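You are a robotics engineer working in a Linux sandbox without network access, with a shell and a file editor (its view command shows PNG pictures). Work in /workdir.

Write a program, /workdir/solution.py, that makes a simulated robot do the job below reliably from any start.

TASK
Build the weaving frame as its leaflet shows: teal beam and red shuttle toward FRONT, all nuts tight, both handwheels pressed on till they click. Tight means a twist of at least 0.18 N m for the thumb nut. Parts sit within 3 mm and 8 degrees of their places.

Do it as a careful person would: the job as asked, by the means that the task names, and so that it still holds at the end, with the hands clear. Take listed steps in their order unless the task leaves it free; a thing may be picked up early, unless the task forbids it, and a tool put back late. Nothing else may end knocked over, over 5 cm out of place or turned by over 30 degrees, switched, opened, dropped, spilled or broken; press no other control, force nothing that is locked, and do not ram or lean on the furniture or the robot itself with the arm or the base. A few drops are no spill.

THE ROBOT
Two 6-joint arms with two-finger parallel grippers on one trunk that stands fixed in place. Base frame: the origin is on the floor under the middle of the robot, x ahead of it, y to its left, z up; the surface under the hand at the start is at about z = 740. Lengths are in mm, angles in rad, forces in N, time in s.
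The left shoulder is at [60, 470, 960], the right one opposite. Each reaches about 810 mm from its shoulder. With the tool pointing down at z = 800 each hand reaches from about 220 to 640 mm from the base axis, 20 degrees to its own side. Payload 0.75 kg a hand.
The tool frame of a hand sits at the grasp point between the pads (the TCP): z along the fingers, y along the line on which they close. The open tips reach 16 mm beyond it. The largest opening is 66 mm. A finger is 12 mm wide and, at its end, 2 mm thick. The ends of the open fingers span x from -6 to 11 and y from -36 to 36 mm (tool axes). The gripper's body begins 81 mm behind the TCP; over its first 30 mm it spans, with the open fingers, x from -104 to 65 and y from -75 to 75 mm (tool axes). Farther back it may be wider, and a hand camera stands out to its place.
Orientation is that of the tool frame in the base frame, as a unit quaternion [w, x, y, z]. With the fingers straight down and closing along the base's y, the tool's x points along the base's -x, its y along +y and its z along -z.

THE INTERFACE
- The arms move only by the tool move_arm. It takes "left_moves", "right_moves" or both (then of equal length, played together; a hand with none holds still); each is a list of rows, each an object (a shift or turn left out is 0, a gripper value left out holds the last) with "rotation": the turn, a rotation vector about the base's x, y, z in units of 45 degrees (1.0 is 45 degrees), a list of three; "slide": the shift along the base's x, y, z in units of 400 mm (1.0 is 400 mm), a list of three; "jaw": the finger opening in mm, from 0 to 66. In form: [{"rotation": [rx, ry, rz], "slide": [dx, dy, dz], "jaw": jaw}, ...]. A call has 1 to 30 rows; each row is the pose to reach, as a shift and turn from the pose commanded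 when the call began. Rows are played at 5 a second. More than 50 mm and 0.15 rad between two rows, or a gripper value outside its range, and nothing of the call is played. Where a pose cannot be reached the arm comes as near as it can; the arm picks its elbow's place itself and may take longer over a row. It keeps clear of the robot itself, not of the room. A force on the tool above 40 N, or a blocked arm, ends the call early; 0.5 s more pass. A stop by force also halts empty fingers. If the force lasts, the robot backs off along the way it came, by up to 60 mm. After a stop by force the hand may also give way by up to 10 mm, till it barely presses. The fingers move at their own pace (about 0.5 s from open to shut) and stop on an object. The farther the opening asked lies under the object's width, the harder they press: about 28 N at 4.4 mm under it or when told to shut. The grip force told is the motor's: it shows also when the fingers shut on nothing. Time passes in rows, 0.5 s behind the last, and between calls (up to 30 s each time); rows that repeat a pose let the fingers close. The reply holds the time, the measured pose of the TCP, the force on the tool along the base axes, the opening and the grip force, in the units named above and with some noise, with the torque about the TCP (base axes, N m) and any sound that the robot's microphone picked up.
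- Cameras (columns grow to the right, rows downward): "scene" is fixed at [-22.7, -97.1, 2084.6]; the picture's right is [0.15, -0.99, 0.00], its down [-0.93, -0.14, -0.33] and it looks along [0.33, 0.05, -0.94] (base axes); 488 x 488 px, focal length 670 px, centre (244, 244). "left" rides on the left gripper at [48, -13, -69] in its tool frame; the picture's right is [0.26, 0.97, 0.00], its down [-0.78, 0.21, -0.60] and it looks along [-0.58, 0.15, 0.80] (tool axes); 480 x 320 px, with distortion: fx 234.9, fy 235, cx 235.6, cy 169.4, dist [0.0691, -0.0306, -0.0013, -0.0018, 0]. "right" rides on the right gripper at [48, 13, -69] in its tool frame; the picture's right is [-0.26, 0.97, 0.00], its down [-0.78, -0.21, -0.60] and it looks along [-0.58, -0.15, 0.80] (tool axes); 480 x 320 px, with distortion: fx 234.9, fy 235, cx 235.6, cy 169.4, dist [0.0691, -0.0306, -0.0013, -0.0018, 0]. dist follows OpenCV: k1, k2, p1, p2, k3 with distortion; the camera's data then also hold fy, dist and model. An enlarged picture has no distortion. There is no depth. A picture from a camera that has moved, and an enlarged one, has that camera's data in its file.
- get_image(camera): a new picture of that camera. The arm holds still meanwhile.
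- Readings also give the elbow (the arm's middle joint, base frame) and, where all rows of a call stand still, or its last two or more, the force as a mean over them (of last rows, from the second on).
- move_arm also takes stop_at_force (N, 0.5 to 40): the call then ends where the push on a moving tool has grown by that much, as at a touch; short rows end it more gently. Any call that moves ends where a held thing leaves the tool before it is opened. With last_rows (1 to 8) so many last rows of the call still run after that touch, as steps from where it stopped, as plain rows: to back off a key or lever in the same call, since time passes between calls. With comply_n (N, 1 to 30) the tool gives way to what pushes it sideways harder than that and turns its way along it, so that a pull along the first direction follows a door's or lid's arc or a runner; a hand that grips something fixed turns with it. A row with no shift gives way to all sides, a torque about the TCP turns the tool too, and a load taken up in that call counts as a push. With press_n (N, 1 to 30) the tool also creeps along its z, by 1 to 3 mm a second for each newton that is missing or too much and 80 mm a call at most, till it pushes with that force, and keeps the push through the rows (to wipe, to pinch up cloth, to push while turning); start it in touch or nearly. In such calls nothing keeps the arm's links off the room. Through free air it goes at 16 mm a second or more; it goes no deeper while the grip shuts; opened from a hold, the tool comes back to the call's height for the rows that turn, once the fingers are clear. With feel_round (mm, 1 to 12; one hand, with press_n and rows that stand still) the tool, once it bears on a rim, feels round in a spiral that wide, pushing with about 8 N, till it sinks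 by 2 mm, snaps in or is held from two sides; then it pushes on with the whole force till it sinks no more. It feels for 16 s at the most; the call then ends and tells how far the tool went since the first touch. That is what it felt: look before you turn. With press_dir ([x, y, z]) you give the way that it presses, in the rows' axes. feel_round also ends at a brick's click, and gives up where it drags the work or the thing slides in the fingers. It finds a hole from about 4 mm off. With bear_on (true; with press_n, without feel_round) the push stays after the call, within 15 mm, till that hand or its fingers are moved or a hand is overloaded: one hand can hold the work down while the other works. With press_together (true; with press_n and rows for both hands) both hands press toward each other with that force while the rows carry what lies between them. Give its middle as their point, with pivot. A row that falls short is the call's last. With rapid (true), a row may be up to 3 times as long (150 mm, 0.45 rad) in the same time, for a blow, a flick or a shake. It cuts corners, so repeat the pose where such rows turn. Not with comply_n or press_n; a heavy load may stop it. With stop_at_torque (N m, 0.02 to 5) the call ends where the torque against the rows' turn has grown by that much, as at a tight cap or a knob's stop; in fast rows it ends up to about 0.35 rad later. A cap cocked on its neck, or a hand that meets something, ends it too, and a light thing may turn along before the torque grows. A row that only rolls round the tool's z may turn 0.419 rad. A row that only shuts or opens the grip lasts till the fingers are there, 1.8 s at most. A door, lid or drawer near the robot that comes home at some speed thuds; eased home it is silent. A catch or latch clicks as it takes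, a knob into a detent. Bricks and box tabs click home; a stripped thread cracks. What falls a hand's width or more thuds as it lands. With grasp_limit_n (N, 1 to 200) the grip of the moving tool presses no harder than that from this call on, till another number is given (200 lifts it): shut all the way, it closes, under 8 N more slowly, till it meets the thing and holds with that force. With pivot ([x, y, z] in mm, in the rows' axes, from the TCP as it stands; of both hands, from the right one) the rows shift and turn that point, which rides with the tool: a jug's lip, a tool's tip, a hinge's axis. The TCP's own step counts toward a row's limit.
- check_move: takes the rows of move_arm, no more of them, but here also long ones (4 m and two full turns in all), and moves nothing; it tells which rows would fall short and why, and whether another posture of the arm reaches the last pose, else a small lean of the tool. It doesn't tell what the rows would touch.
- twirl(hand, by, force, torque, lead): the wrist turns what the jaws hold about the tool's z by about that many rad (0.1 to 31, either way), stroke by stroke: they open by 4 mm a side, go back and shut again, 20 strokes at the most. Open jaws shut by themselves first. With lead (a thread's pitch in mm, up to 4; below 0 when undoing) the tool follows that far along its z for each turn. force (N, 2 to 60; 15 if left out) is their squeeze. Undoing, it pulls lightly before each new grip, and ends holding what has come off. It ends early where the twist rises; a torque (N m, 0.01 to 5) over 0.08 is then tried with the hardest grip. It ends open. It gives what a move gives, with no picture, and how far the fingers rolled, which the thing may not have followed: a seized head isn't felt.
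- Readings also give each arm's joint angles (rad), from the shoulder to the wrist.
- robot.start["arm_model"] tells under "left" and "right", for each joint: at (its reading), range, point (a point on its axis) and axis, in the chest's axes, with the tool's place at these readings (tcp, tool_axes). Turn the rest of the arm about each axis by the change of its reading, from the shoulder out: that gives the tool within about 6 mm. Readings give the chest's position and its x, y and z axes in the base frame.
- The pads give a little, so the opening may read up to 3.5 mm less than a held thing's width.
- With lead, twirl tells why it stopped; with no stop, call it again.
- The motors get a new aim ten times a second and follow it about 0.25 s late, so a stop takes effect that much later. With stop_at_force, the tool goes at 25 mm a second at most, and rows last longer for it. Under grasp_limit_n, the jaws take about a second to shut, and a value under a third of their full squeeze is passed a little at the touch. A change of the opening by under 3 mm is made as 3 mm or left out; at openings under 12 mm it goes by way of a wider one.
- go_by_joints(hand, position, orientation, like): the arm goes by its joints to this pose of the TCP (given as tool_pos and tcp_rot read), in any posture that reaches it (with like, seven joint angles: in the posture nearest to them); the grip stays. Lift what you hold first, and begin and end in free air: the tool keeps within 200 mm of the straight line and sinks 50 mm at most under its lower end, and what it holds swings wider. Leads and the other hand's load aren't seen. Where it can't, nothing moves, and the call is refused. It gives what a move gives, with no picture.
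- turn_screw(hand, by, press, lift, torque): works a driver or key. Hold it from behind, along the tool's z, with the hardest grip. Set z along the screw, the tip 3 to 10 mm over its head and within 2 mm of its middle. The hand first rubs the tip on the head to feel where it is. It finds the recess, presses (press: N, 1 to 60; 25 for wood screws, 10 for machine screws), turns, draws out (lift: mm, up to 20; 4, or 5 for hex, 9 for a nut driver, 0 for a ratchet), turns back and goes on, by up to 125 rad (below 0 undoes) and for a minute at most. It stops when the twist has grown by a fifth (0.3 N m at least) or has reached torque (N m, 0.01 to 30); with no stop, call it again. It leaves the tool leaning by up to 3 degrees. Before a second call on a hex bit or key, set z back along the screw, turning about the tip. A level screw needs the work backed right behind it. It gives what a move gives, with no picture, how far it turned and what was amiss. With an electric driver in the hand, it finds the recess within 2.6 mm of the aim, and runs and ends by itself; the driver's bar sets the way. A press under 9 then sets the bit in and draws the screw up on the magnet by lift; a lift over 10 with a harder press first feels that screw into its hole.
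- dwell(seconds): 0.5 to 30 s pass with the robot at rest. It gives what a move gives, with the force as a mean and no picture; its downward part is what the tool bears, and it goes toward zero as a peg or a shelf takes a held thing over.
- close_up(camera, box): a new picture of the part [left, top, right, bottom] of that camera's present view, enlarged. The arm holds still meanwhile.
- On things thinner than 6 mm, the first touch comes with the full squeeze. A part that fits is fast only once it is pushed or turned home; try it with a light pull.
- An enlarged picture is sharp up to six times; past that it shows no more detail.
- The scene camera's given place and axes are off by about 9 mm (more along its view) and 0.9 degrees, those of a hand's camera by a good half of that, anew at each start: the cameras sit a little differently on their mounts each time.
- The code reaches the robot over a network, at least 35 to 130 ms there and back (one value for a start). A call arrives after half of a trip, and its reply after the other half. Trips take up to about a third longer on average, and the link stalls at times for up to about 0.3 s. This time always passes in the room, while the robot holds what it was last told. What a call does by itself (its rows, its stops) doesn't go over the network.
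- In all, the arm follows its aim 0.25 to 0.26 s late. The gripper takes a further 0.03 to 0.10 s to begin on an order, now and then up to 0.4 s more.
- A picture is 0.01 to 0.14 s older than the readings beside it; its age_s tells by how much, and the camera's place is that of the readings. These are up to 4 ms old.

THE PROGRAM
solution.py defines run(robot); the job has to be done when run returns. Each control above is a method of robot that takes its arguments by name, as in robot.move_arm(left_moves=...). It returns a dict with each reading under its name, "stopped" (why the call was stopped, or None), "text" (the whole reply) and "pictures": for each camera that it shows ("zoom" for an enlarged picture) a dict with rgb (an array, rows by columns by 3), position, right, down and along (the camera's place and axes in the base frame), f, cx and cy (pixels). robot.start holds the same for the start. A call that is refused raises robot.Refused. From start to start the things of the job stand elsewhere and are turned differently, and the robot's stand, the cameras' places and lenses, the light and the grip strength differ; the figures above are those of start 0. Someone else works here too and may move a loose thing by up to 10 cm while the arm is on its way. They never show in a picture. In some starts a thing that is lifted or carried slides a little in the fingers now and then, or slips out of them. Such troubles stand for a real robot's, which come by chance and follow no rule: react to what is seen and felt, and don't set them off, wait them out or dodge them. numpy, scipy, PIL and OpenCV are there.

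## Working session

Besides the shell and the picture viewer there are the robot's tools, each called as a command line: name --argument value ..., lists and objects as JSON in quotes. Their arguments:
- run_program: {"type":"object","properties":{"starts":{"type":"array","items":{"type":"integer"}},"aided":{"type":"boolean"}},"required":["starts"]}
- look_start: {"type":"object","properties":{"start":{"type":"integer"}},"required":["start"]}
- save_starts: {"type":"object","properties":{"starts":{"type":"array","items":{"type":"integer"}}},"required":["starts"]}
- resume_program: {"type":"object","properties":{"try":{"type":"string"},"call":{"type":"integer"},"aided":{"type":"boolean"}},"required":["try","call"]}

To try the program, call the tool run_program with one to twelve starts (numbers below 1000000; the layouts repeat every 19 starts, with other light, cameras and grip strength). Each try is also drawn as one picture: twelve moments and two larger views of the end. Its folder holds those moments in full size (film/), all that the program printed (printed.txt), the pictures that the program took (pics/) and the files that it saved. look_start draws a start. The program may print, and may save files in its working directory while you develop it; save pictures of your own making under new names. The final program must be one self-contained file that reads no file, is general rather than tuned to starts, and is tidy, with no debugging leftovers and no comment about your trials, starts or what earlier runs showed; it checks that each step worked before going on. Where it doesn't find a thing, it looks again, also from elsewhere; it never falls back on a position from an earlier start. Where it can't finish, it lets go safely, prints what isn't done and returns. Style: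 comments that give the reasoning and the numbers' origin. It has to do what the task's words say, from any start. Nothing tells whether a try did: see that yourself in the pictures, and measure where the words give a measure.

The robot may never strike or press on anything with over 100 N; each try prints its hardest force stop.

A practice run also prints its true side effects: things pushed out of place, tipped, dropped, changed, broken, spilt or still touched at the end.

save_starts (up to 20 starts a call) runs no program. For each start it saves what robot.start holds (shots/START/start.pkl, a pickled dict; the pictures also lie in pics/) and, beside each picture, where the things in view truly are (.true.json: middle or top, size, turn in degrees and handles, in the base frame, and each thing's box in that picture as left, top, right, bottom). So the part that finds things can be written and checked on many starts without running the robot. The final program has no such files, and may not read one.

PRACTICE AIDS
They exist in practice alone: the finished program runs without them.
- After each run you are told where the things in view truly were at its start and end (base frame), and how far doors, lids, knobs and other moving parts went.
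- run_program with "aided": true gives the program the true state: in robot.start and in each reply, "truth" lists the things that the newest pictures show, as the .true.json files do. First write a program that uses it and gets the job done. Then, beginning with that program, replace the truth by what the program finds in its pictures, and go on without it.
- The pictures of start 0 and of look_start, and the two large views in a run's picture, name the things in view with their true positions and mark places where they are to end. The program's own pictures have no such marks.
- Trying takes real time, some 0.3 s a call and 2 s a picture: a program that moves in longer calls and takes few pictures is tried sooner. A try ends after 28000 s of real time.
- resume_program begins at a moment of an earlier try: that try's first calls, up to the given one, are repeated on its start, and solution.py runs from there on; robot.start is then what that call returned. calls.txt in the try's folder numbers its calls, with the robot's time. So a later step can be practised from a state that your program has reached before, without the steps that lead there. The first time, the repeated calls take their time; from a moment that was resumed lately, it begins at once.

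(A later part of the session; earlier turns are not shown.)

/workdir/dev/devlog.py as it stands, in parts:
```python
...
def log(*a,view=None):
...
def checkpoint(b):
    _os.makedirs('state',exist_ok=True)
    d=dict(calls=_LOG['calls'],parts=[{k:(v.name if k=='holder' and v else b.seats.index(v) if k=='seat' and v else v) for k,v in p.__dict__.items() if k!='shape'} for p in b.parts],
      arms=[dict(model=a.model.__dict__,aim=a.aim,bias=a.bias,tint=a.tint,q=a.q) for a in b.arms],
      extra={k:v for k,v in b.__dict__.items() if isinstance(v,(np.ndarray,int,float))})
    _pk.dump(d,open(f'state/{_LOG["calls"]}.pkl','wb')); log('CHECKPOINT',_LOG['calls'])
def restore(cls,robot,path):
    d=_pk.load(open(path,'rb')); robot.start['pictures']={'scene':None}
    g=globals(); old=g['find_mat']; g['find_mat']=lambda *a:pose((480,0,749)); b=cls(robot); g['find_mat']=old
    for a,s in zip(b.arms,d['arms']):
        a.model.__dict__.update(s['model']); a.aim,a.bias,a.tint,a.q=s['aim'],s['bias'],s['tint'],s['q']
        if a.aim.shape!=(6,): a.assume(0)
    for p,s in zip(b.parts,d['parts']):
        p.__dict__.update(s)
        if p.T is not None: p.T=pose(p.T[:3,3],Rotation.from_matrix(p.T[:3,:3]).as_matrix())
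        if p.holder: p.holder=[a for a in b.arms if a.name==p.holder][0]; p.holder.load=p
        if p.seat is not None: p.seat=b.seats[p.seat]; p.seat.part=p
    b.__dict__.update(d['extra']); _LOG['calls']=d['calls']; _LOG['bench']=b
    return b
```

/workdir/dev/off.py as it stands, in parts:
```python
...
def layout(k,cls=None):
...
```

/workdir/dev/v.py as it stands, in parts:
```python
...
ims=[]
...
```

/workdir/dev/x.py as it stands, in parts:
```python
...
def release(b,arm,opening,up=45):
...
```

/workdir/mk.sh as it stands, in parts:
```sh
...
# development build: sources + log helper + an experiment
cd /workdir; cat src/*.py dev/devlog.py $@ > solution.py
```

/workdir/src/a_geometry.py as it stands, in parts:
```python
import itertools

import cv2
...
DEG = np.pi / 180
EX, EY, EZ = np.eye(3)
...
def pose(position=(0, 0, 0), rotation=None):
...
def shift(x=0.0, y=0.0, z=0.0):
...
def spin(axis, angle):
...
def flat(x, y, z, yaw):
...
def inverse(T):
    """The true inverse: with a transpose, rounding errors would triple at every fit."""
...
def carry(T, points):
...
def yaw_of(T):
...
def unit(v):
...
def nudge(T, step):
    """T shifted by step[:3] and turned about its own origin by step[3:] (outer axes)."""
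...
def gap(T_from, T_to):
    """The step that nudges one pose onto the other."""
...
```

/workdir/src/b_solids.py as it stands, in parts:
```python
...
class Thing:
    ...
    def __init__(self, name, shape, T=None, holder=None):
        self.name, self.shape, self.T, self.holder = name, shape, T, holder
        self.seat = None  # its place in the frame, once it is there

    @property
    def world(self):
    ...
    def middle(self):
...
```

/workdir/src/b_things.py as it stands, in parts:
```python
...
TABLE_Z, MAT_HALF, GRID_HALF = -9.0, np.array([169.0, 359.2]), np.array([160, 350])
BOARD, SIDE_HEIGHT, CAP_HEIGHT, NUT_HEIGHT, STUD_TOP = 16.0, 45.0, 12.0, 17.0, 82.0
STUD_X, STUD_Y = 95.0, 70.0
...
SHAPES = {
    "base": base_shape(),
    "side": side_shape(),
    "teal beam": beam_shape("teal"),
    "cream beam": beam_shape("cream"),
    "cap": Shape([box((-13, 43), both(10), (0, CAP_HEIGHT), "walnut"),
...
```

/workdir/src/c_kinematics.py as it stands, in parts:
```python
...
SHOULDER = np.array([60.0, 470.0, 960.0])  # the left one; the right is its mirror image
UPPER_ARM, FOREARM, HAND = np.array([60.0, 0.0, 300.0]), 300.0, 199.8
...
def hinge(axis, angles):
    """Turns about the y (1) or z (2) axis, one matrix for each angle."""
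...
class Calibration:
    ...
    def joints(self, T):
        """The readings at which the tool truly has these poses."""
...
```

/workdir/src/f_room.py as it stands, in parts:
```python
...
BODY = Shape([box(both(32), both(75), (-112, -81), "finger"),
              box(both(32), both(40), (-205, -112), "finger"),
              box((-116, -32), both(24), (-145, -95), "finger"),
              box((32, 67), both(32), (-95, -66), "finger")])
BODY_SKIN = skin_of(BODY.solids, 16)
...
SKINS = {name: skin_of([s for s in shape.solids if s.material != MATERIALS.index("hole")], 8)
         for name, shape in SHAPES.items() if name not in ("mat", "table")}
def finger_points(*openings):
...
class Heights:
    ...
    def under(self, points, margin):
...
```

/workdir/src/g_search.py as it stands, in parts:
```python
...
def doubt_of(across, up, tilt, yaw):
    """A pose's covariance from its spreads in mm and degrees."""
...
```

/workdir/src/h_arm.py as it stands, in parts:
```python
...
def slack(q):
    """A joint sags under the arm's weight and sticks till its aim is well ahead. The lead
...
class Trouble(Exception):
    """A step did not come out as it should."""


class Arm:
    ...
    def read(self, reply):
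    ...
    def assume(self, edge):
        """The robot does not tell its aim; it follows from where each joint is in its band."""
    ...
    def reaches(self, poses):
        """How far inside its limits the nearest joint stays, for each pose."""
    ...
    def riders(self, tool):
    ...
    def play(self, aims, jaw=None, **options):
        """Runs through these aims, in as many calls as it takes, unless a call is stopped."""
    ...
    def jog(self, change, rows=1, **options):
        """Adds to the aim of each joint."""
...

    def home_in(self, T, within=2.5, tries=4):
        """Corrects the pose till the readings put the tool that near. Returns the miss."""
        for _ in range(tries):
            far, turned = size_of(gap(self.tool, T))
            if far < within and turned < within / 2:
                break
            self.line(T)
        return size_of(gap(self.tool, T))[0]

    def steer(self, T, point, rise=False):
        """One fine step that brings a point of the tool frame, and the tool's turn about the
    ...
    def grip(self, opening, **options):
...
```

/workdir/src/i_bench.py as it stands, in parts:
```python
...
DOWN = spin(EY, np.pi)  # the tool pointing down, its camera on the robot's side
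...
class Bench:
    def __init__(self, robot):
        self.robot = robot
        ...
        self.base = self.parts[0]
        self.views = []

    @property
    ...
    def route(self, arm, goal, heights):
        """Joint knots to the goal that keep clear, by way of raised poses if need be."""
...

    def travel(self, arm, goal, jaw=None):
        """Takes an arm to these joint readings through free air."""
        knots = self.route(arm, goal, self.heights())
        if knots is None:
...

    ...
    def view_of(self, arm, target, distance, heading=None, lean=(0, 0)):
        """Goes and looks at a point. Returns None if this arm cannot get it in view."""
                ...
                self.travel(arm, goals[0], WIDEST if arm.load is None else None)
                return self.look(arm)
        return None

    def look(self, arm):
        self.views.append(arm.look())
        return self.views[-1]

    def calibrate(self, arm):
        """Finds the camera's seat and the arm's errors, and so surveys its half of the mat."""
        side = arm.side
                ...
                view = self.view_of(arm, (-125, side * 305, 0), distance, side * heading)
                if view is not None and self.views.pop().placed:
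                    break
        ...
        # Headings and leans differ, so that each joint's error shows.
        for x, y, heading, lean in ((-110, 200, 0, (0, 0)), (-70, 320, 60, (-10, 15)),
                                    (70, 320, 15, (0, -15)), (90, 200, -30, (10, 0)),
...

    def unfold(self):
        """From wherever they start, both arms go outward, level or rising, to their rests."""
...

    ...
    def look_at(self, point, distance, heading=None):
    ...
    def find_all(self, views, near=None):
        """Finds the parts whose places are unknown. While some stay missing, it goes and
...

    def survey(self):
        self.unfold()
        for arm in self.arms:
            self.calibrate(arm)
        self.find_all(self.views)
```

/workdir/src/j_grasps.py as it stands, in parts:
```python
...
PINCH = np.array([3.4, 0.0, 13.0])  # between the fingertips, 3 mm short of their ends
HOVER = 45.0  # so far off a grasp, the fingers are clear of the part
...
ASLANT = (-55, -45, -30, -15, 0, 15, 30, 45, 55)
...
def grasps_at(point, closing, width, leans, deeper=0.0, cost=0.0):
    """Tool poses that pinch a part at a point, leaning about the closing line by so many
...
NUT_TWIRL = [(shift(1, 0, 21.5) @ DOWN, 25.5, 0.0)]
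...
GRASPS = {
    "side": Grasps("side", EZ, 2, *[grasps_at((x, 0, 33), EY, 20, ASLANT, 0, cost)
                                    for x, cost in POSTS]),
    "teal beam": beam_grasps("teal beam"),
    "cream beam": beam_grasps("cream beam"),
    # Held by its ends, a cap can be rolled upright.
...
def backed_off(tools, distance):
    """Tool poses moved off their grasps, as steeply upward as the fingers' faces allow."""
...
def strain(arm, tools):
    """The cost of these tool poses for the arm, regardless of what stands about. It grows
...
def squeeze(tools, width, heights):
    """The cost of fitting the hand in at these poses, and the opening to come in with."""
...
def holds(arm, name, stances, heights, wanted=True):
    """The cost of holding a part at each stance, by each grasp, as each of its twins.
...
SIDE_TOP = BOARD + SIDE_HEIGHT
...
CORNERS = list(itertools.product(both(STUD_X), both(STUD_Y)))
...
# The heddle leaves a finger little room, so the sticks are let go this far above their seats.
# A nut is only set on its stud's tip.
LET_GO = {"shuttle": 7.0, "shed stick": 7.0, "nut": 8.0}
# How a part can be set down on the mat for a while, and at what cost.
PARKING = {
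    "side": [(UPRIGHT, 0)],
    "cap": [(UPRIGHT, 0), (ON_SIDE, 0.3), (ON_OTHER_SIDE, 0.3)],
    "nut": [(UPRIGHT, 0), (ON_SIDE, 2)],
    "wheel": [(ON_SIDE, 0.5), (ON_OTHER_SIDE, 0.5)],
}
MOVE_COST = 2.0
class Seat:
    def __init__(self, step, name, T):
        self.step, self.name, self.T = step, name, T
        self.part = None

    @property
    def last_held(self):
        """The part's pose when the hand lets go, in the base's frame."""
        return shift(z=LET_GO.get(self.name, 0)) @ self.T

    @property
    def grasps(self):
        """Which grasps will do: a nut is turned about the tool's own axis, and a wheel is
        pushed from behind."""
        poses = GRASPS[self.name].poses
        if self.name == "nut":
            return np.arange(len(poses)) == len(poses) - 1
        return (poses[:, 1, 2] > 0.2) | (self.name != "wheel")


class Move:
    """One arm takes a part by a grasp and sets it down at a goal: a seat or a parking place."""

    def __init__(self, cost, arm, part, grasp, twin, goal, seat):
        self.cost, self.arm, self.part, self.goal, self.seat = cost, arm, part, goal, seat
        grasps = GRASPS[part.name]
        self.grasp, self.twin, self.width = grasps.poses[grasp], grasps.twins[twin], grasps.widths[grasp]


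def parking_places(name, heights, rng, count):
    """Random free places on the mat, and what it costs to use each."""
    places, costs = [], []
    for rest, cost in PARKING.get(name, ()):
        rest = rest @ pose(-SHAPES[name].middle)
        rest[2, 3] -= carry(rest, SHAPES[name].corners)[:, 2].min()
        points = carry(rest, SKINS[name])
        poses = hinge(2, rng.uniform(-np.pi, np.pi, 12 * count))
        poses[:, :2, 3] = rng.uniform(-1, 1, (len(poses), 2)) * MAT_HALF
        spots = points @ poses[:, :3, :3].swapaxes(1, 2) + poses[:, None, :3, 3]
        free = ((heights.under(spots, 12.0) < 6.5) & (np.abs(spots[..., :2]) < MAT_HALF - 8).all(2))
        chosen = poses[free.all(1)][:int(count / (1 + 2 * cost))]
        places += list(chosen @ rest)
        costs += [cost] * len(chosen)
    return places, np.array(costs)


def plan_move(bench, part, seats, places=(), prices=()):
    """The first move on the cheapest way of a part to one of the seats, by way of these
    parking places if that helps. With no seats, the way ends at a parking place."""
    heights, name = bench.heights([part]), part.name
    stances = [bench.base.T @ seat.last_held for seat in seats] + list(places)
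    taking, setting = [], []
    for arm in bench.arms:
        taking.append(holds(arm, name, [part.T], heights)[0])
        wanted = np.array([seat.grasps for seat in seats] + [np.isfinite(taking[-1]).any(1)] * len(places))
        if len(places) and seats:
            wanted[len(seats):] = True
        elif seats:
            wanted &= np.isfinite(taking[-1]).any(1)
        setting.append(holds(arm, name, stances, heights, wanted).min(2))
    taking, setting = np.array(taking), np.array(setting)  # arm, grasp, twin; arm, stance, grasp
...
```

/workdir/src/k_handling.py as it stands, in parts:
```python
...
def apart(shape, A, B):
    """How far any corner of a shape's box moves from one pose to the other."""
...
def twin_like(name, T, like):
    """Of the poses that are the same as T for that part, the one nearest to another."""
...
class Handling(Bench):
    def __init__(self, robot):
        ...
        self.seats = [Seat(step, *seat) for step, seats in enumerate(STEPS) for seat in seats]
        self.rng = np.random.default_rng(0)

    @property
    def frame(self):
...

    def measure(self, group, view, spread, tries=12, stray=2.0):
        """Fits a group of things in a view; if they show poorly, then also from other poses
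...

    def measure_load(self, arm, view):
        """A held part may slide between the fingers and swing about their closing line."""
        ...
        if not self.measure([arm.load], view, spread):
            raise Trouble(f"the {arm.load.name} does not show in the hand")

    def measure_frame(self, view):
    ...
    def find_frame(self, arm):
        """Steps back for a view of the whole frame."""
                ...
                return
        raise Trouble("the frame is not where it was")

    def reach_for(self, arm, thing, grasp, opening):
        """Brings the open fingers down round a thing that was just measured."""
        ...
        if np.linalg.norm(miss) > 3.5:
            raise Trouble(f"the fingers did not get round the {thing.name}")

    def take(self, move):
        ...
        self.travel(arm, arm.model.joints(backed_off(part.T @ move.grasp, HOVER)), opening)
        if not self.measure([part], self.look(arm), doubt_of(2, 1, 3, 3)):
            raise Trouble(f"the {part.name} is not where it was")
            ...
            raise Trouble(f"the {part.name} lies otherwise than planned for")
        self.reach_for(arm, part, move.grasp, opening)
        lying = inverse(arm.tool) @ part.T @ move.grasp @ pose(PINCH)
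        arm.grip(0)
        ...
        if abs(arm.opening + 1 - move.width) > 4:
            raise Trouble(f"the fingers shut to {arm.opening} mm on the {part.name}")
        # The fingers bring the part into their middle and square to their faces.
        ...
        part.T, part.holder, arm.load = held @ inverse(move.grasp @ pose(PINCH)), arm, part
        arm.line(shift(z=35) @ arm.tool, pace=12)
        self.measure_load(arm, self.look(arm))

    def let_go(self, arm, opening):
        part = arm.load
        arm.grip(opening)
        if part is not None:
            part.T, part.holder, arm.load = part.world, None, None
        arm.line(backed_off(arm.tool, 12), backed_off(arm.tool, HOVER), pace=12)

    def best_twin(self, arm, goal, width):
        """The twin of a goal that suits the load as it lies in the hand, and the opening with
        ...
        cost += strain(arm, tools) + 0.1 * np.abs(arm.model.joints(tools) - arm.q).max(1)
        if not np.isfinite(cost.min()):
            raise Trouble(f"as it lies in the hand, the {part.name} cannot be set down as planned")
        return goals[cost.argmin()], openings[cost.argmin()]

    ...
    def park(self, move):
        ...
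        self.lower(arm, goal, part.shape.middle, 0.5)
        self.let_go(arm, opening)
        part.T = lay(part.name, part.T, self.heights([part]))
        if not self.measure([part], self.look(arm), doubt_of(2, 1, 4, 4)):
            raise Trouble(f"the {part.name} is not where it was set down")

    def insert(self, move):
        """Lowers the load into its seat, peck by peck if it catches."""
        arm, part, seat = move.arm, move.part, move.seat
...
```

resume_program --try "030_start8" --call 371 --aided true

```text
start 8: the program ran to its end; ended at 487 s after 25 calls; force stops 0; side effects: sl base is still touched; sl wheel0 is still touched; picture: runs/033_start8/film.png
truly, at the start (base frame, mm): frame base middle [415.0, 20.0, 790.0], turned -90.0 degrees; frame side middle [420.0, 175.0, 771.0], turned -91.0 degrees; frame side middle [420.0, 237.0, 771.0], turned -89.0 degrees; teal cloth beam middle [407.0, -232.0, 771.0], turned 0.0 degrees; cream warp beam middle [473.0, -232.0, 771.0], turned 0.0 degrees; bearing cap middle [320.0, 298.0, 760.0], turned -103.0 degrees; bearing cap middle [505.0, 404.0, 750.0], turned 76.0 degrees; bearing cap middle [397.0, 361.0, 760.0], turned 168.0 degrees; bearing cap middle [523.0, 290.0, 759.0], turned -51.0 degrees; heddle middle [528.0, -225.0, 796.0], turned -90.0 degrees; shed stick middle [352.0, -225.0, 773.0], turned -90.0 degrees; red stick shuttle middle [305.0, -225.0, 773.0], turned -90.0 degrees; handwheel middle [246.0, -130.0, 772.0], turned -161.0 degrees; handwheel middle [246.0, -200.0, 772.0], turned -161.0 degrees; thumb nut middle [255.0, 290.0, 757.0], turned -90.0 degrees; thumb nut middle [255.0, 228.0, 757.0], turned -90.0 degrees
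truly, at the end (base frame, mm): frame base middle [416.0, 20.0, 790.0], turned -90.0 degrees; frame side middle [416.0, -50.0, 787.0], turned -90.0 degrees; frame side middle [416.0, 90.0, 787.0], turned -90.0 degrees; teal cloth beam middle [350.0, 14.0, 796.0], turned 148.0 degrees; cream warp beam middle [482.0, 12.0, 796.0], turned -4.0 degrees; bearing cap middle [336.0, -50.0, 813.0], turned 90.0 degrees; bearing cap middle [505.0, 404.0, 750.0], turned 76.0 degrees; bearing cap middle [336.0, 91.0, 813.0], turned 92.0 degrees; bearing cap middle [496.0, 88.0, 813.0], turned -88.0 degrees; heddle middle [528.0, -225.0, 796.0], turned -90.0 degrees; shed stick middle [352.0, -225.0, 773.0], turned -90.0 degrees; red stick shuttle middle [305.0, -225.0, 773.0], turned -90.0 degrees; handwheel middle [351.0, -69.0, 796.0], turned 163.0 degrees; handwheel middle [246.0, -200.0, 772.0], turned -162.0 degrees; thumb nut middle [255.0, 228.0, 757.0], turned -90.0 degrees; thumb nut middle [255.0, 166.0, 757.0], turned -90.0 degrees
```

```bash
cd /workdir && grep -v "look\|follow" runs/033_start8/log.txt | sed -E 's/  */ /g' | cut -c1-420 | tail -28;  cd dev; n=$(ls ../runs/033_start8/views | wc -l); python v.py 033 $((n-1)) $n
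```

```text
[306 462s 10] steer [ 0.33 1.09 -2.14 5.56 3.12 -1.43] [ 1.95 -2.34 -2.71 17.51 -3.89 -14.78] [0.5 0.3 1.2]
[307 463s 11] reached [ 0.33 -0.18 -0.34]
[308 465s 14] gripped 37.7 39.8
[310 466s 18] measure wheel 1 tries 0 0.83 [ 0.01 -0.83 -0.43 17.15 -2.24 -2.53]
[312 469s 21] measure wheel 1 tries 0 1.04 [-0.09 -0.02 -0.11 -0.16 -1.45 -1.37]
[312 469s 21] measure base 9 tries 0 0.72 [-1.42 0.65 -0. 0.3 -0.04 -4.13]
[312 469s 21] truth [('frame bas', [415.0, 20.0, 790.0], 0), ('teal clot', [349.0, 13.0, 796.0], 90), ('handwheel', [351.0, -93.0, 796.0], 90), ('handwheel', [246.0, -200.0, 772.0], 90)]
[312 469s 21] poke inf [ 0. 0. -1.] 16.91
[314 475s 28] CHECKPOINT 314
[315 478s 37] .9, -104.1, 807.2]|right_tcp_rot: [-0.092, 0.707, 0.698, 0.071]|right_ft_force: [-2.8, -2.1, -0.5]|right_mean force: [-2.19, -1.74, 0.61]|right_wrist_torque: [-0.02, -0.03, 0.0]|right_width: 37.7|right_finger_force: 33.3|right_joint angles: [0.817, 0.534, 0.0, 1.707, 0.26, 0.766, 2.224]|right_elbow: [199.8, -320.9, 1187.9]|left joints allow a turn about the tool's z of: [3.84, -2.094]|chest position: [-
[315 478s 37] [-5.94 8.26 25.05] [ 0.19 0.3 -0. ] [-2.89 5.3 0.5 26.82 11.78 2.31]
[316 478s 38] measure wheel 1 tries 0 1.03 [-0.04 -0.01 -0.07 0.67 -2.02 -0.21]
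[316 478s 38] measure base 9 tries 0 0.71 [-0.21 -0.07 -0.01 0.24 -0.04 -0.22]
[316 478s 38] steer [-3.81 4.26 0.13 5.05 0. -6.78] [-3.11 -9.14 -9.63 0.5 -1.51 -6.48] [-2.81 -2.09 -0.49]
[317 479s 41] steer [ -0.4 5.71 -0.4 -5.46 -17.8 -2.86] [ -2.16 -26.87 -11.65 2. -7.35 -6.81] [-0.8 -0.3 -1.3]
[318 480s 44] steer [ -0.32 2.11 -1.95 -28.17 -19.31 0.24] [ -2.06 -4.98 -11.48 -0.6 -8.13 -6.36] [-1.9 -1.89 0.71]
[319 480s 47] steer [ -1.02 1.14 -1.5 -33.59 -16.38 -1.58] [ -1.51 -2.21 -11.61 5.05 -8.2 -7.79] [-1.6 -1.09 0.91]
[321 481s 51] measure wheel 1 tries 0 0.8 [-0.05 -0.02 -0.14 -0.25 -2.95 -1.58]
[321 481s 51] off [ 0.49 -14.72 0.25 41.07 19.45 2.19] [-6.34 8.46 25.55]
[321 481s 51] truth [('frame bas', [415.0, 20.0, 790.0], 0), ('teal clot', [349.0, 12.0, 796.0], 90), ('handwheel', [349.0, -83.0, 797.0], 92), ('handwheel', [246.0, -200.0, 772.0], 90)]
[321 481s 51] CHECKPOINT 321
[322 487s 77] >> move_arm 'stopped in row 5 (right hand): it sank and bears again, or is held from two sides; the commanded pose is now the measured one' ["right joints allow a turn about the tool's z of: [0.698, -2.618]", 'the right tool went since the first touch: [0.2, 12.2, 1.7]', 'heard: snap', 'stopped in row 5 (right hand): it sank and bears again, or is held from two sides; the commanded pose is now the measu
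[322 487s 77] ['clock: 486.8', "right joints allow a turn about the tool's z of: [0.698, -2.618]", 'the right tool went since the first touch: [0.2, 12.2, 1.7]', 'heard: snap', 'stopped in row 5 (right hand): it sank and bears again, or is held from two sides; the commanded pose is now the measured one']
[322 487s 77] [ 0.41 -0.99 5.9 ] [-0.25 -0.02 0.06] [-7.63 10.95 27.37] 37.7 [ 2.35 -1.23 -1.11 -10.84 48.87 -11.96]
[323 487s 79] truth [('frame bas', [416.0, 20.0, 790.0], 0), ('teal clot', [350.0, 14.0, 796.0], 90), ('handwheel', [351.0, -69.0, 796.0], 91), ('handwheel', [246.0, -200.0, 772.0], 90)]
[323 487s 79] measure wheel 1 tries 0 0.84 [ 0.05 -0.03 0.53 34.49 5.17 6.28]
[323 487s 79] off [ 2.61 -1. -0.38 22.14 48.66 -5.38]
[323 487s 79] measure base 9 tries 0 0.83 [ 1.81 -0.12 0.1 -0.15 0.33 -1.45]
```

View /workdir/pics/a.png

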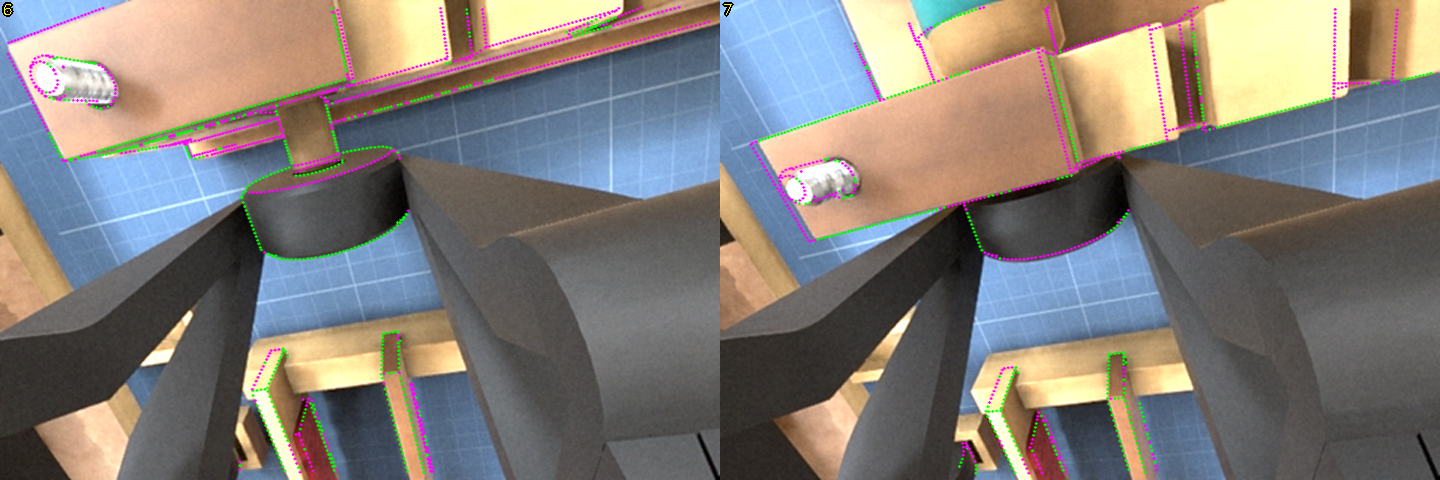

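```bash
cd /workdir && cp -r src dev/src_bak1 && python - <<'E'
def sub(p,a,b,cnt=1):
    s=open(p).read(); assert a in s,(p,a); open(p,'w').write(s.replace(a,b) if cnt==0 else s.replace(a,b,cnt))
def between(p,a,b,new):
    s=open(p).read(); i=s.index(a); j=s.index(b,i) if b else len(s); open(p,'w').write(s[:i]+new+s[j:])
# --- things
sub('src/b_solids.py','''        self.seat = None  # its place in the frame, once it is there
''','''        self.seat = None  # its place in the frame, once it is there
        self.grasp = None  # the number of the grasp by which it was last taken
''')
# --- arm
sub('src/h_arm.py','''    """A step did not come out as it should."""
''','''    """A step did not come out as it should; a thing may be named whose place is in doubt."""

    def __init__(self, message, suspect=None):
        super().__init__(message)
        self.suspect = suspect
''')
sub('src/h_arm.py','''    def home_in(self''','''    @property
    def rolled(self):
        """The hand's turn about its own axis, clockwise as seen from behind."""
        return -self.side * self.q[5]

    def roll(self, by, **options):
        return self.jog(-self.side * by * np.eye(6)[5], int(abs(by) / 0.4) + 1, **options)

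    def ease(self):
        """Takes the aim back to where the arm is, so that it stops pushing."""
        return self.jog(self.q + slack(self.q)[0] - self.aim, 3)

    def press(self, way, force, **options):
        """Creeps in a direction till the hand pushes with that force."""
        reply = self.play([self.aim] * 12, press_n=force,
                          press_dir=list(way @ self.model.stand()[:3, :3]), **options)
        self.assume(0)
        return reply

    def home_in(self''')
# --- bench
p='src/i_bench.py'
sub(p,"        self.views = []\n","")
sub(p,'''    def travel(self, arm, goal, jaw=None):
        """Takes an arm to these joint readings through free air."""
        knots = self.route(arm, goal, self.heights())''','''    def surroundings(self, arm, without=()):
        """The heights of all that an arm has to keep clear of, the other hand included."""
        hand = [(thing.shape, T) for thing, T in arm.other.riders(arm.other.tool)]
        return self.heights(without, hand + [(BODY, arm.other.tool)])

    def travel(self, arm, goal, jaw=None):
        """Takes an arm to these joint readings through free air."""
        knots = self.route(arm, goal, self.surroundings(arm))''')
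sub(p,'''                return self.look(arm)
        return None

    def look(self, arm):
        self.views.append(arm.look())
        return self.views[-1]
''','''                return arm.look()
        return None
''')
sub(p,"if view is not None and self.views.pop().placed:","if view is not None and view.placed:")
sub(p,'''"""Finds the camera's seat and the arm's errors, and so surveys its half of the mat."""''','''"""Finds the camera's seat and the arm's errors. Returns views of its half of the mat."""''')
between(p,"        for x, y, heading, lean in ((-110","    def unfold",'''        views = [self.view_of(arm, (x, side * y, 0), 250, side * heading, (ahead, side * aside))
                 for x, y, heading, ahead, aside in (
                     (-110, 200, 0, 0, 0), (-70, 320, 60, -10, 15), (70, 320, 15, 0, -15),
                     (90, 200, -30, 10, 0), (0, 200, -75, 20, 15), (-120, 50, -30, 10, -15),
                     (60, 30, 0, 20, 0))]
        return [view for view in views if view is not None]

''')
between(p,"    def survey(self)",None,'''    def survey(self):
        self.unfold()
        self.find_all([view for arm in self.arms for view in self.calibrate(arm)])
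''')
# --- grasps
p='src/j_grasps.py'
sub(p,'''# A nut is only set on its stud's tip.
LET_GO = {"shuttle": 7.0, "shed stick": 7.0, "nut": 8.0}''','''# A nut slips on its stud's tip by some 2.5 mm before the thread takes.
LET_GO = {"shuttle": 7.0, "shed stick": 7.0, "nut": 6.5}''')
sub(p,'''        self.part = None

    @property
    def last_held''','''        self.part = None
        self.done = False  # a nut has to be tight as well, and a wheel to have clicked

    @property
    def last_held''')
between(p,"class Move:",None,'''class Move:
    """One arm takes a part by a grasp and sets it down at a goal: a seat or a parking place."""

    def __init__(self, cost, arm, part, number, twin, goal, seat):
        self.cost, self.arm, self.part, self.goal, self.seat = cost, arm, part, goal, seat
        grasps, self.number = GRASPS[part.name], number
        self.grasp, self.width = grasps.poses[number], grasps.widths[number]
        self.twin = grasps.twins[twin]


def parking_places(name, heights, base, rng, count):
    """Random free places on the mat and on the base's board, and what it costs to use each."""
    places, costs = [], []
    for (rest, cost), (ground, half, share) in itertools.product(PARKING.get(name, ()), (
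            (pose(), MAT_HALF, 1.0), (base @ shift(z=BOARD), np.array([45, 45]), 0.3))):
        rest = rest @ pose(-SHAPES[name].middle)
        rest[2, 3] -= carry(rest, SHAPES[name].corners)[:, 2].min()
        poses = hinge(2, rng.uniform(-np.pi, np.pi, 12 * count))
        poses[:, :2, 3] = rng.uniform(-1, 1, (len(poses), 2)) * half
        poses = ground @ poses @ rest
        spots = SKINS[name] @ poses[:, :3, :3].swapaxes(1, 2) + poses[:, None, :3, 3]
        free = heights.under(spots, 12.0) < ground[2, 3] + 7.5
        free &= (np.abs(spots[..., :2]) < MAT_HALF - 8).all(2)
        chosen = poses[free.all(1)][:int(share * count / (1 + 2 * cost))]
        places += list(chosen)
        costs += [cost] * len(chosen)
    return places, np.array(costs)


def plan_move(bench, part, seats, places=(), prices=()):
    """The first move on the cheapest way of a part to one of the seats, by way of these
    parking places if that helps. With no seats, the way ends at a parking place."""
    heights, name = bench.heights([part]), part.name
    stances = [bench.base.T @ seat.last_held for seat in seats] + list(places)
    numbers = np.arange(len(GRASPS[name].poses))
    taking, setting = [], []  # by arm, grasp and twin; by arm, stance and grasp
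    for arm in bench.arms:
        cost = holds(arm, name, [part.world], heights, arm.load is None and part.holder is None)[0]
        if part.holder is arm:
            cost[part.grasp] = 0
        taking.append(cost + [[bench.grudges[part, arm, number]] for number in numbers])
        # A relay may go on by any grasp; otherwise only those count that can be had now.
        wanted = np.array([seat.grasps for seat in seats] + [numbers >= 0] * len(places))
        if not (len(seats) and len(places)):
            wanted &= np.isfinite(cost).any(1)
        setting.append(holds(arm, name, stances, heights, wanted).min(2))
    taking, setting = np.array(taking), np.array(setting)
    for k, seat in enumerate(seats):
        setting[:, k] += [[bench.hindrance(arm, seat)] for arm in bench.arms]
    prices = np.r_[np.zeros(len(seats)), prices]
    to_go = np.where(np.arange(len(stances)) < (len(seats) or len(stances)), 0, np.inf)
    for _ in range(3):
        onward = (setting + (to_go + prices)[:, None]).min(1) + MOVE_COST
        to_go = np.minimum(to_go, (setting + onward[:, None]).min((0, 2)))
    arriving = setting + (to_go + prices)[:, None] + MOVE_COST
    total = taking + arriving.min(1)[..., None]
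    a, number, twin = np.unravel_index(total.argmin(), total.shape)
    k = arriving[a, :, number].argmin()
    return Move(total.min(), bench.arms[a], part, number, twin, stances[k],
                seats[k] if k < len(seats) else None)
''')
sub('src/a_geometry.py','import itertools\n','import collections\nimport itertools\n')
# --- handling
p='src/k_handling.py'
sub(p,"self.look(arm)","arm.look()",0)
sub(p,'''        self.rng = np.random.default_rng(0)
''','''        self.rng = np.random.default_rng(0)
        self.grudges = collections.Counter()  # added costs of the grasps that have failed
''')
sub(p,'''    def measure(self, group''','''    @property
    def loose(self):
        return [part for part in self.parts[1:] if part.seat is None]

    def measure(self, group''')
sub(p,'''raise Trouble(f"the {arm.load.name} does not show in the hand")''','''raise Trouble(f"the {arm.load.name} does not show in the hand", arm.load)''')
sub(p,'''raise Trouble("the frame is not where it was")''','''raise Trouble("the frame is not where it was", self.base)''')
sub(p,"def reach_for(self, arm, thing, grasp, opening):","def reach_for(self, arm, thing, grasp):")
sub(p,'''did not get round the {thing.name}")''','''did not get round the {thing.name}", thing)''')
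sub(p,'''is not where it was")
        if apart''','''is not where it was", part)
        if apart''')
sub(p,'''        self.reach_for(arm, part, move.grasp, opening)
''','''        self.reach_for(arm, part, move.grasp)
''')
sub(p,'''mm on the {part.name}")''','''mm on the {part.name}", part)''')
sub(p,'''        arm.line(shift(z=35) @ arm.tool, pace=12)
''','''        part.grasp = move.number
        arm.line(shift(z=35) @ arm.tool, pace=12)
''')
sub(p,'''    def let_go(self, arm, opening):
        part = arm.load
        arm.grip(opening)
        if part is not None:
            part.T, part.holder, arm.load = part.world, None, None
''','''    def release(self, arm, opening):
        part = arm.load
        if part is not None:
            part.T, part.holder, arm.load = part.world, None, None
        arm.grip(opening)

    def let_go(self, arm, opening):
        self.release(arm, opening)
''')
sub(p,'''        if not np.isfinite(cost.min()):
            raise Trouble(f"as it lies''','''        if part.name == "nut":  # the first stroke has to be long enough to start the thread
            cost -= 0.3 * arm.side * arm.model.joints(tools)[:, 5]
        if not np.isfinite(cost.min()):
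            raise Trouble(f"as it lies''')
sub(p,'''where it was set down")''','''where it was set down", part)''')
sub(p,'''"""Lowers the load into its seat, peck by peck if it catches."""''','''"""Lowers the load into its seat, peck by peck if it catches. Returns the opening with
        which to let go."""''')
between(p,'''        self.let_go(arm, opening)
        part.T = goal''',None,'''        return opening

    def confirm(self, arm, part, seat):
        """Looks whether a part that was let go sits in its seat, from elsewhere if need be."""
        for heading in (None, 60, -60, 0):
            view = arm.look() if heading is None else self.look_at(part.middle, 150, heading)
            if view is None:
                continue
            self.measure_frame(view)
            part.T = goal = twin_like(part.name, self.base.T @ seat.T, part.T)
            shows = self.measure([part], view, doubt_of(1, 1.5, 1.5, 1))
            log('  SEATED?', part.name, shows, apart(part.shape, part.T, goal), gap(goal, part.T) * [1, 1, 1, 1e3, 1e3, 1e3])  #DEV
            if shows and apart(part.shape, part.T, goal) < 2.5:
                part.T, part.seat, seat.part = goal, seat, part
                return
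        raise Trouble(f"the {part.name} does not sit in its place", part)
''')
E
cat > src/l_fastening.py <<'E'

# ======================================================================================
# Tightening the nuts and pressing the wheels on.
# ======================================================================================

STROKE = 2.7  # the last joint rolls so far to either side
PITCH = 1.0  # a nut was seen to sink 0.86 mm in a stroke of 5.4 rad
# The fingers slip over a nut's twelve flats at a twist that rises and falls between about
# 0.05 and 0.45 N m. The reading holds up to 0.07 of joint friction and 0.03 of noise, so at
# this reading the nut has had well over its 0.18.
TIGHT = 0.32
# Where a hand can hold the frame down against a push on the rear wheel, in the base's frame,
# and at what cost; from the far side's top there is less leverage against tipping.
HOLD_DOWN = [((30, 15, BOARD), 0.0), ((30, 35, BOARD), 0.1), ((15.5, STUD_Y, SIDE_TOP), 0.5)]
LEANING = np.array([spin(EZ, azimuth * DEG) @ spin(EY, lean * DEG) @ spin(EZ, roll * DEG) @ DOWN
                    for lean in (0, 15, 30, 45, 55) for roll in range(0, 360, 30)
                    for azimuth in range(0, 360, 20 if lean else 360)])
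SHUT_HAND = np.r_[BODY_SKIN, finger_points(0)]


def touches(arm, spots, way, within, heights):
    """The cheapest pose with the shut fingertips 8 mm short of one of these (point, cost)
    spots, pointing within so many degrees of the way to press. Returns cost and pose."""
    turns = LEANING[LEANING[:, :3, 2] @ way > np.cos(within * DEG)] @ pose(-PINCH - 3 * EZ)
    tools = np.concatenate([pose(point - 8 * way) @ turns for point, _ in spots])
    cost = strain(arm, tools) + np.repeat([price for _, price in spots], len(turns))
    able = np.isfinite(cost)
    cost[able] += np.where(heights.clear(tools[able], SHUT_HAND, 3.5)
                           & heights.clear(tools[able], BODY_SKIN, 12.0), 0, np.inf)
    return cost.min(), tools[cost.argmin()]


def clicked(reply):
    return any(line.startswith("heard") and ("snap" in line or "click" in line)
               for line in reply["text"].splitlines())


class Fastening(Handling):
    def start_nut(self, arm, seat):
        """The first stroke, with the nut still in the hand."""
        nut = arm.load
        arm.roll(STROKE - arm.rolled, stop_at_torque=0.15)
        self.release(arm, 40)
        nut.seat, seat.part = seat, nut

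    def tighten(self, seat):
        """Runs a nut down its stud, stroke by stroke, and tightens it."""
        nut, (grasp, _, _) = seat.part, NUT_TWIRL[0]
        tools = nut.T @ GRASPS["nut"].twins @ grasp
        arm = min(self.arms, key=lambda arm: np.linalg.norm(arm.tool[:3, 3] - tools[0, :3, 3])
                  + 1e3 * (arm.reaches(tools).max() < 0))
        if np.linalg.norm(arm.tool[:3, 3] - tools[0, :3, 3]) > 10:
            tool = tools[strain(arm, tools).argmin()]
            self.rest(arm.other)
            self.travel(arm, arm.model.joints(backed_off(tool, HOVER)), 40)
            self.measure_frame(arm.look())
            self.reach_for(arm, nut, inverse(nut.T) @ tool)
        for _ in range(16):
            arm.roll(-STROKE - arm.rolled)
            height = self.nut_height(arm, seat)
            goal = twin_like("nut", self.base.T @ shift(z=height) @ seat.T,
                             arm.tool @ inverse(grasp)) @ grasp
            for _ in range(4):
                miss = carry(goal, PINCH) - carry(arm.tool, PINCH)
                if np.linalg.norm(miss * (1, 1, 0.5)) < 1:
                    break
                arm.steer(goal, PINCH, rise=miss[2] > 2)
            arm.grip(0)
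            if abs(arm.opening - 25) > 3:
                raise Trouble(f"the fingers shut to {arm.opening} mm on the nut", nut)
            # A stroke is cut short once the nut bears on its cap; the rest is done slowly.
            tight = arm.roll(STROKE - arm.rolled, stop_at_torque=0.15)["stopped"] and self.wring(arm)
            log('  stroke', height, arm.rolled, tight, arm.torque[2])  #DEV
            arm.grip(40)
            nut.T = shift(z=-min(PITCH * STROKE / np.pi, max(height, 0))) @ nut.T
            if tight and self.nut_height(arm, seat) < 1.5:
                nut.T, seat.done = self.base.T @ seat.T, True
                return self.let_go(arm, 40)
        raise Trouble("a nut does not come tight", nut)

    def nut_height(self, arm, seat):
        view = arm.look()
        self.measure_frame(view)
        if not self.measure([seat.part], view, doubt_of(1, 2, 0.3, 0.3), 4):
            raise Trouble("a nut is not on its stud", seat.part)
        return (inverse(self.base.T @ seat.T) @ seat.part.T)[2, 3]

    def wring(self, arm):
        """Turns on over two of the nut's flats at most. Returns whether it came tight."""
        for _ in range(28):
            if arm.rolled > 2.95:
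                break
            arm.roll(0.04)
            if arm.torque[2] > TIGHT:
                return True
        return False

    def hold_spots(self, seat):
        return [(carry(self.base.T, np.array(point) * (np.sign(seat.T[0, 3]), 1, 1)), cost)
                for point, cost in HOLD_DOWN]

    def hindrance(self, arm, seat):
        """What a seat costs an arm beyond its own reach: for a wheel, the other hand's help."""
        if seat.name != "wheel":
            return 0.0
        return touches(arm.other, self.hold_spots(seat), -EZ, 35, self.heights())[0]

    def bring_tips(self, arm, spots, way, within):
        cost, tool = touches(arm, spots, way, within, self.surroundings(arm))
        if not np.isfinite(cost):
            raise Trouble(f"the {arm.name} hand has no room to press")
        arm.grip(0)
        self.travel(arm, arm.model.joints(backed_off(tool, HOVER)))
        return tool

    def hold_down(self, arm, seat):
        """The frame slides at 9 N and a wheel takes up to 25, so one hand bears down on it."""
        tool = self.bring_tips(arm, self.hold_spots(seat), -EZ, 35)
        arm.line(tool, shift(z=-5) @ tool, pace=10)
        arm.press(unit(-EZ - 0.15 * self.base.T[:3, 1]), 25, bear_on=True)
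        log('  holding', arm.force)  #DEV

    def lift_off(self, arm):
        """Ends a hand's bearing down. The robot has led its aim below the board meanwhile."""
        lifted = shift(z=HOVER + 15) @ arm.tool
        arm.line(shift(z=15) @ arm.tool, pace=8)
        arm.home_in(lifted, 6)

    def push_on(self, move):
        """Pushes the wheel that is in the hand on its stub."""
        arm, wheel, seat = move.arm, move.part, move.seat

        def tool_at(off):
            place = twin_like("wheel", self.base.T @ shift(y=-off) @ seat.T, goal)
            return place @ inverse(wheel.T)

        # The stub meets the bore 12.5 mm short of the wheel's seat.
        goal, opening = self.best_twin(arm, self.base.T @ seat.T, move.width)
        self.travel(arm, arm.model.joints(tool_at(24)))
        self.hold_down(arm.other, seat)
        for _ in range(4):
            view = arm.look()
            self.measure_load(arm, view)
            self.measure_frame(view)
            arm.home_in(tool_at(17), 2, 3)
            for _ in range(5):
                off = (inverse(self.base.T @ seat.T) @ wheel.world)[:3, 3]
                if np.hypot(off[0], off[2]) < 0.8:
                    break
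                arm.steer(tool_at(-off[1]), wheel.T[:3, 3], rise=True)
            seat.done = clicked(arm.press(self.base.T[:3, 1], 25, feel_round=3))
            view = arm.look()
            self.measure_frame(view)
            self.measure_load(arm, view)
            off = (inverse(self.base.T @ seat.T) @ wheel.world)[:3, 3]
            log('  pushed', seat.done, off, arm.force)  #DEV
            if seat.done or (off[1] > -8 and np.hypot(off[0], off[2]) < 3):
                break
            arm.home_in(tool_at(20), 4)
        else:
            raise Trouble("the wheel does not go on its stub")
        self.let_go(arm, opening + 6)
        wheel.seat, seat.part = seat, wheel
        self.lift_off(arm.other)
        if seat.done:
            self.confirm(arm, wheel, seat)

    def push_home(self, seat):
        """A wheel that slid in the fingers before it clicked is pushed at its hub."""
        wheel, way = seat.part, self.base.T[:3, 1]
        hub = [(carry(wheel.T, (0, -8, 0)), 0.0)]
        arm = min(self.arms, key=lambda arm: touches(arm, hub, way, 64, self.heights())[0]
                  + self.hindrance(arm, seat))
        self.rest(arm.other)
        tool = self.bring_tips(arm, hub, way, 64)
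        self.hold_down(arm.other, seat)
        before, view = wheel.T[:3, 3], arm.look()
        self.measure_frame(view)
        if not self.measure([wheel], view, doubt_of(2, 1, 3, 3)):
            raise Trouble("the wheel is not on its stub", wheel)
        tool = pose(wheel.T[:3, 3] - before) @ tool
        arm.line(tool, pace=10)
        for _ in range(3):
            arm.steer(tool, PINCH, rise=True)
        for _ in range(2):
            seat.done = seat.done or clicked(arm.press(way, 30))
        log('  poked', seat.done, arm.force)  #DEV
        # A wheel that stays at its seat under the hardest push has clicked unheard.
        seat.done = seat.done or arm.force @ way < -22
        for _ in range(3):
            arm.home_in(pose(-6 * way) @ tool, 4)
        self.let_go(arm, 0)
        self.lift_off(arm.other)
        self.confirm(arm, wheel, seat)
E
cat > src/m_dragging.py <<'E'

# ======================================================================================
# Sliding the frame. Some seats lie beyond either arm, the far nuts nearly always, so a
# hand takes the frame by a side and draws it over the mat. Here places on the mat are
# complex numbers, and a pose is a place and a heading of length one.
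# ======================================================================================

HANDLES = [-98.0, -46.5, -15.5, 15.5, 46.5, 98.0]  # places along a side
GYRATION = 125.0  # the lever of the base's friction against turning
GRIP_LEVER = 40.0  # the grip holds 0.6 N m and the frame drags with 9 N; two thirds are used
STRIDE, STRIDES = 10.0, 14
WRIST_REACH = 588.0  # from the shoulder, with the elbow still well bent
FOOTPRINT = np.array([115 + 86j, -115 + 86j, -115 - 97j, 115 - 97j])  # the wheels included
# What a seat that comes within reach is worth, and what it costs to get there.
SEAT_WORTH, DRAG_COST, BLOCKER_COST = 3.5, 2.0, 2.5


def planar(points):
    return points[..., 0] + 1j * points[..., 1]


def spatial(places):
    return np.stack([places.real, places.imag, 0 * places.real], -1)


def drag_path(handle, way, share):
    """The base's poses, from its own frame, as a handle draws it with its middle going one
    way and the grip bearing that share of its torque: friction's limit is an ellipsoid."""
    rate = 0.0
    for _ in range(4):
        torque = share * GRIP_LEVER * np.hypot(1, GYRATION * rate)
        rate = ((handle.conjugate() * way).imag + torque) / GYRATION ** 2 + 1e-9
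    headings = np.exp(1j * rate * STRIDE * np.arange(STRIDES + 1) / abs(way + 1j * rate * handle))
    return way * (headings - 1) / (1j * rate), headings


class Stand:
    """A pose of the frame, the drags that lead to it and the loose parts that are in their way."""

    def __init__(self, place, heading, legs, blockers):
        self.place, self.heading, self.legs, self.blockers = place, heading, legs, blockers
        self.T = flat(place.real, place.imag, 0, np.angle(heading))
        self.score = self.serves = None


class DragPlanner:
    def __init__(self, bench):
        self.bench, self.to_base = bench, inverse(bench.base.T)
        self.shoulders = np.array([carry(arm.model.stand(), SHOULDER * (1, arm.side, 1))
                                   for arm in bench.arms])
        self.bare = bench.heights(bench.parts)
        self.framed = bench.heights(bench.loose)
        self.movable = [part for part in bench.loose if part.holder is None and part.name in PARKING
                        and part not in bench.aboard]
        fixed = [carry(t.T, s.corners) for t in bench.things for s in t.shape.solids[t.name == "mat":]
                 if t.name == "mat" or t in bench.loose and t.holder is None and t.name not in PARKING]
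        outlines = [np.concatenate(fixed)] + [carry(p.T, SKINS[p.name]) for p in self.movable]
        # Each obstacle is a few points, marked with a bit: the first for all that is fixed.
        self.points, self.bits = [], []
        for bit, outline in [(1, c) for c in fixed] + [(2 << k, c) for k, c in enumerate(outlines[1:])]:
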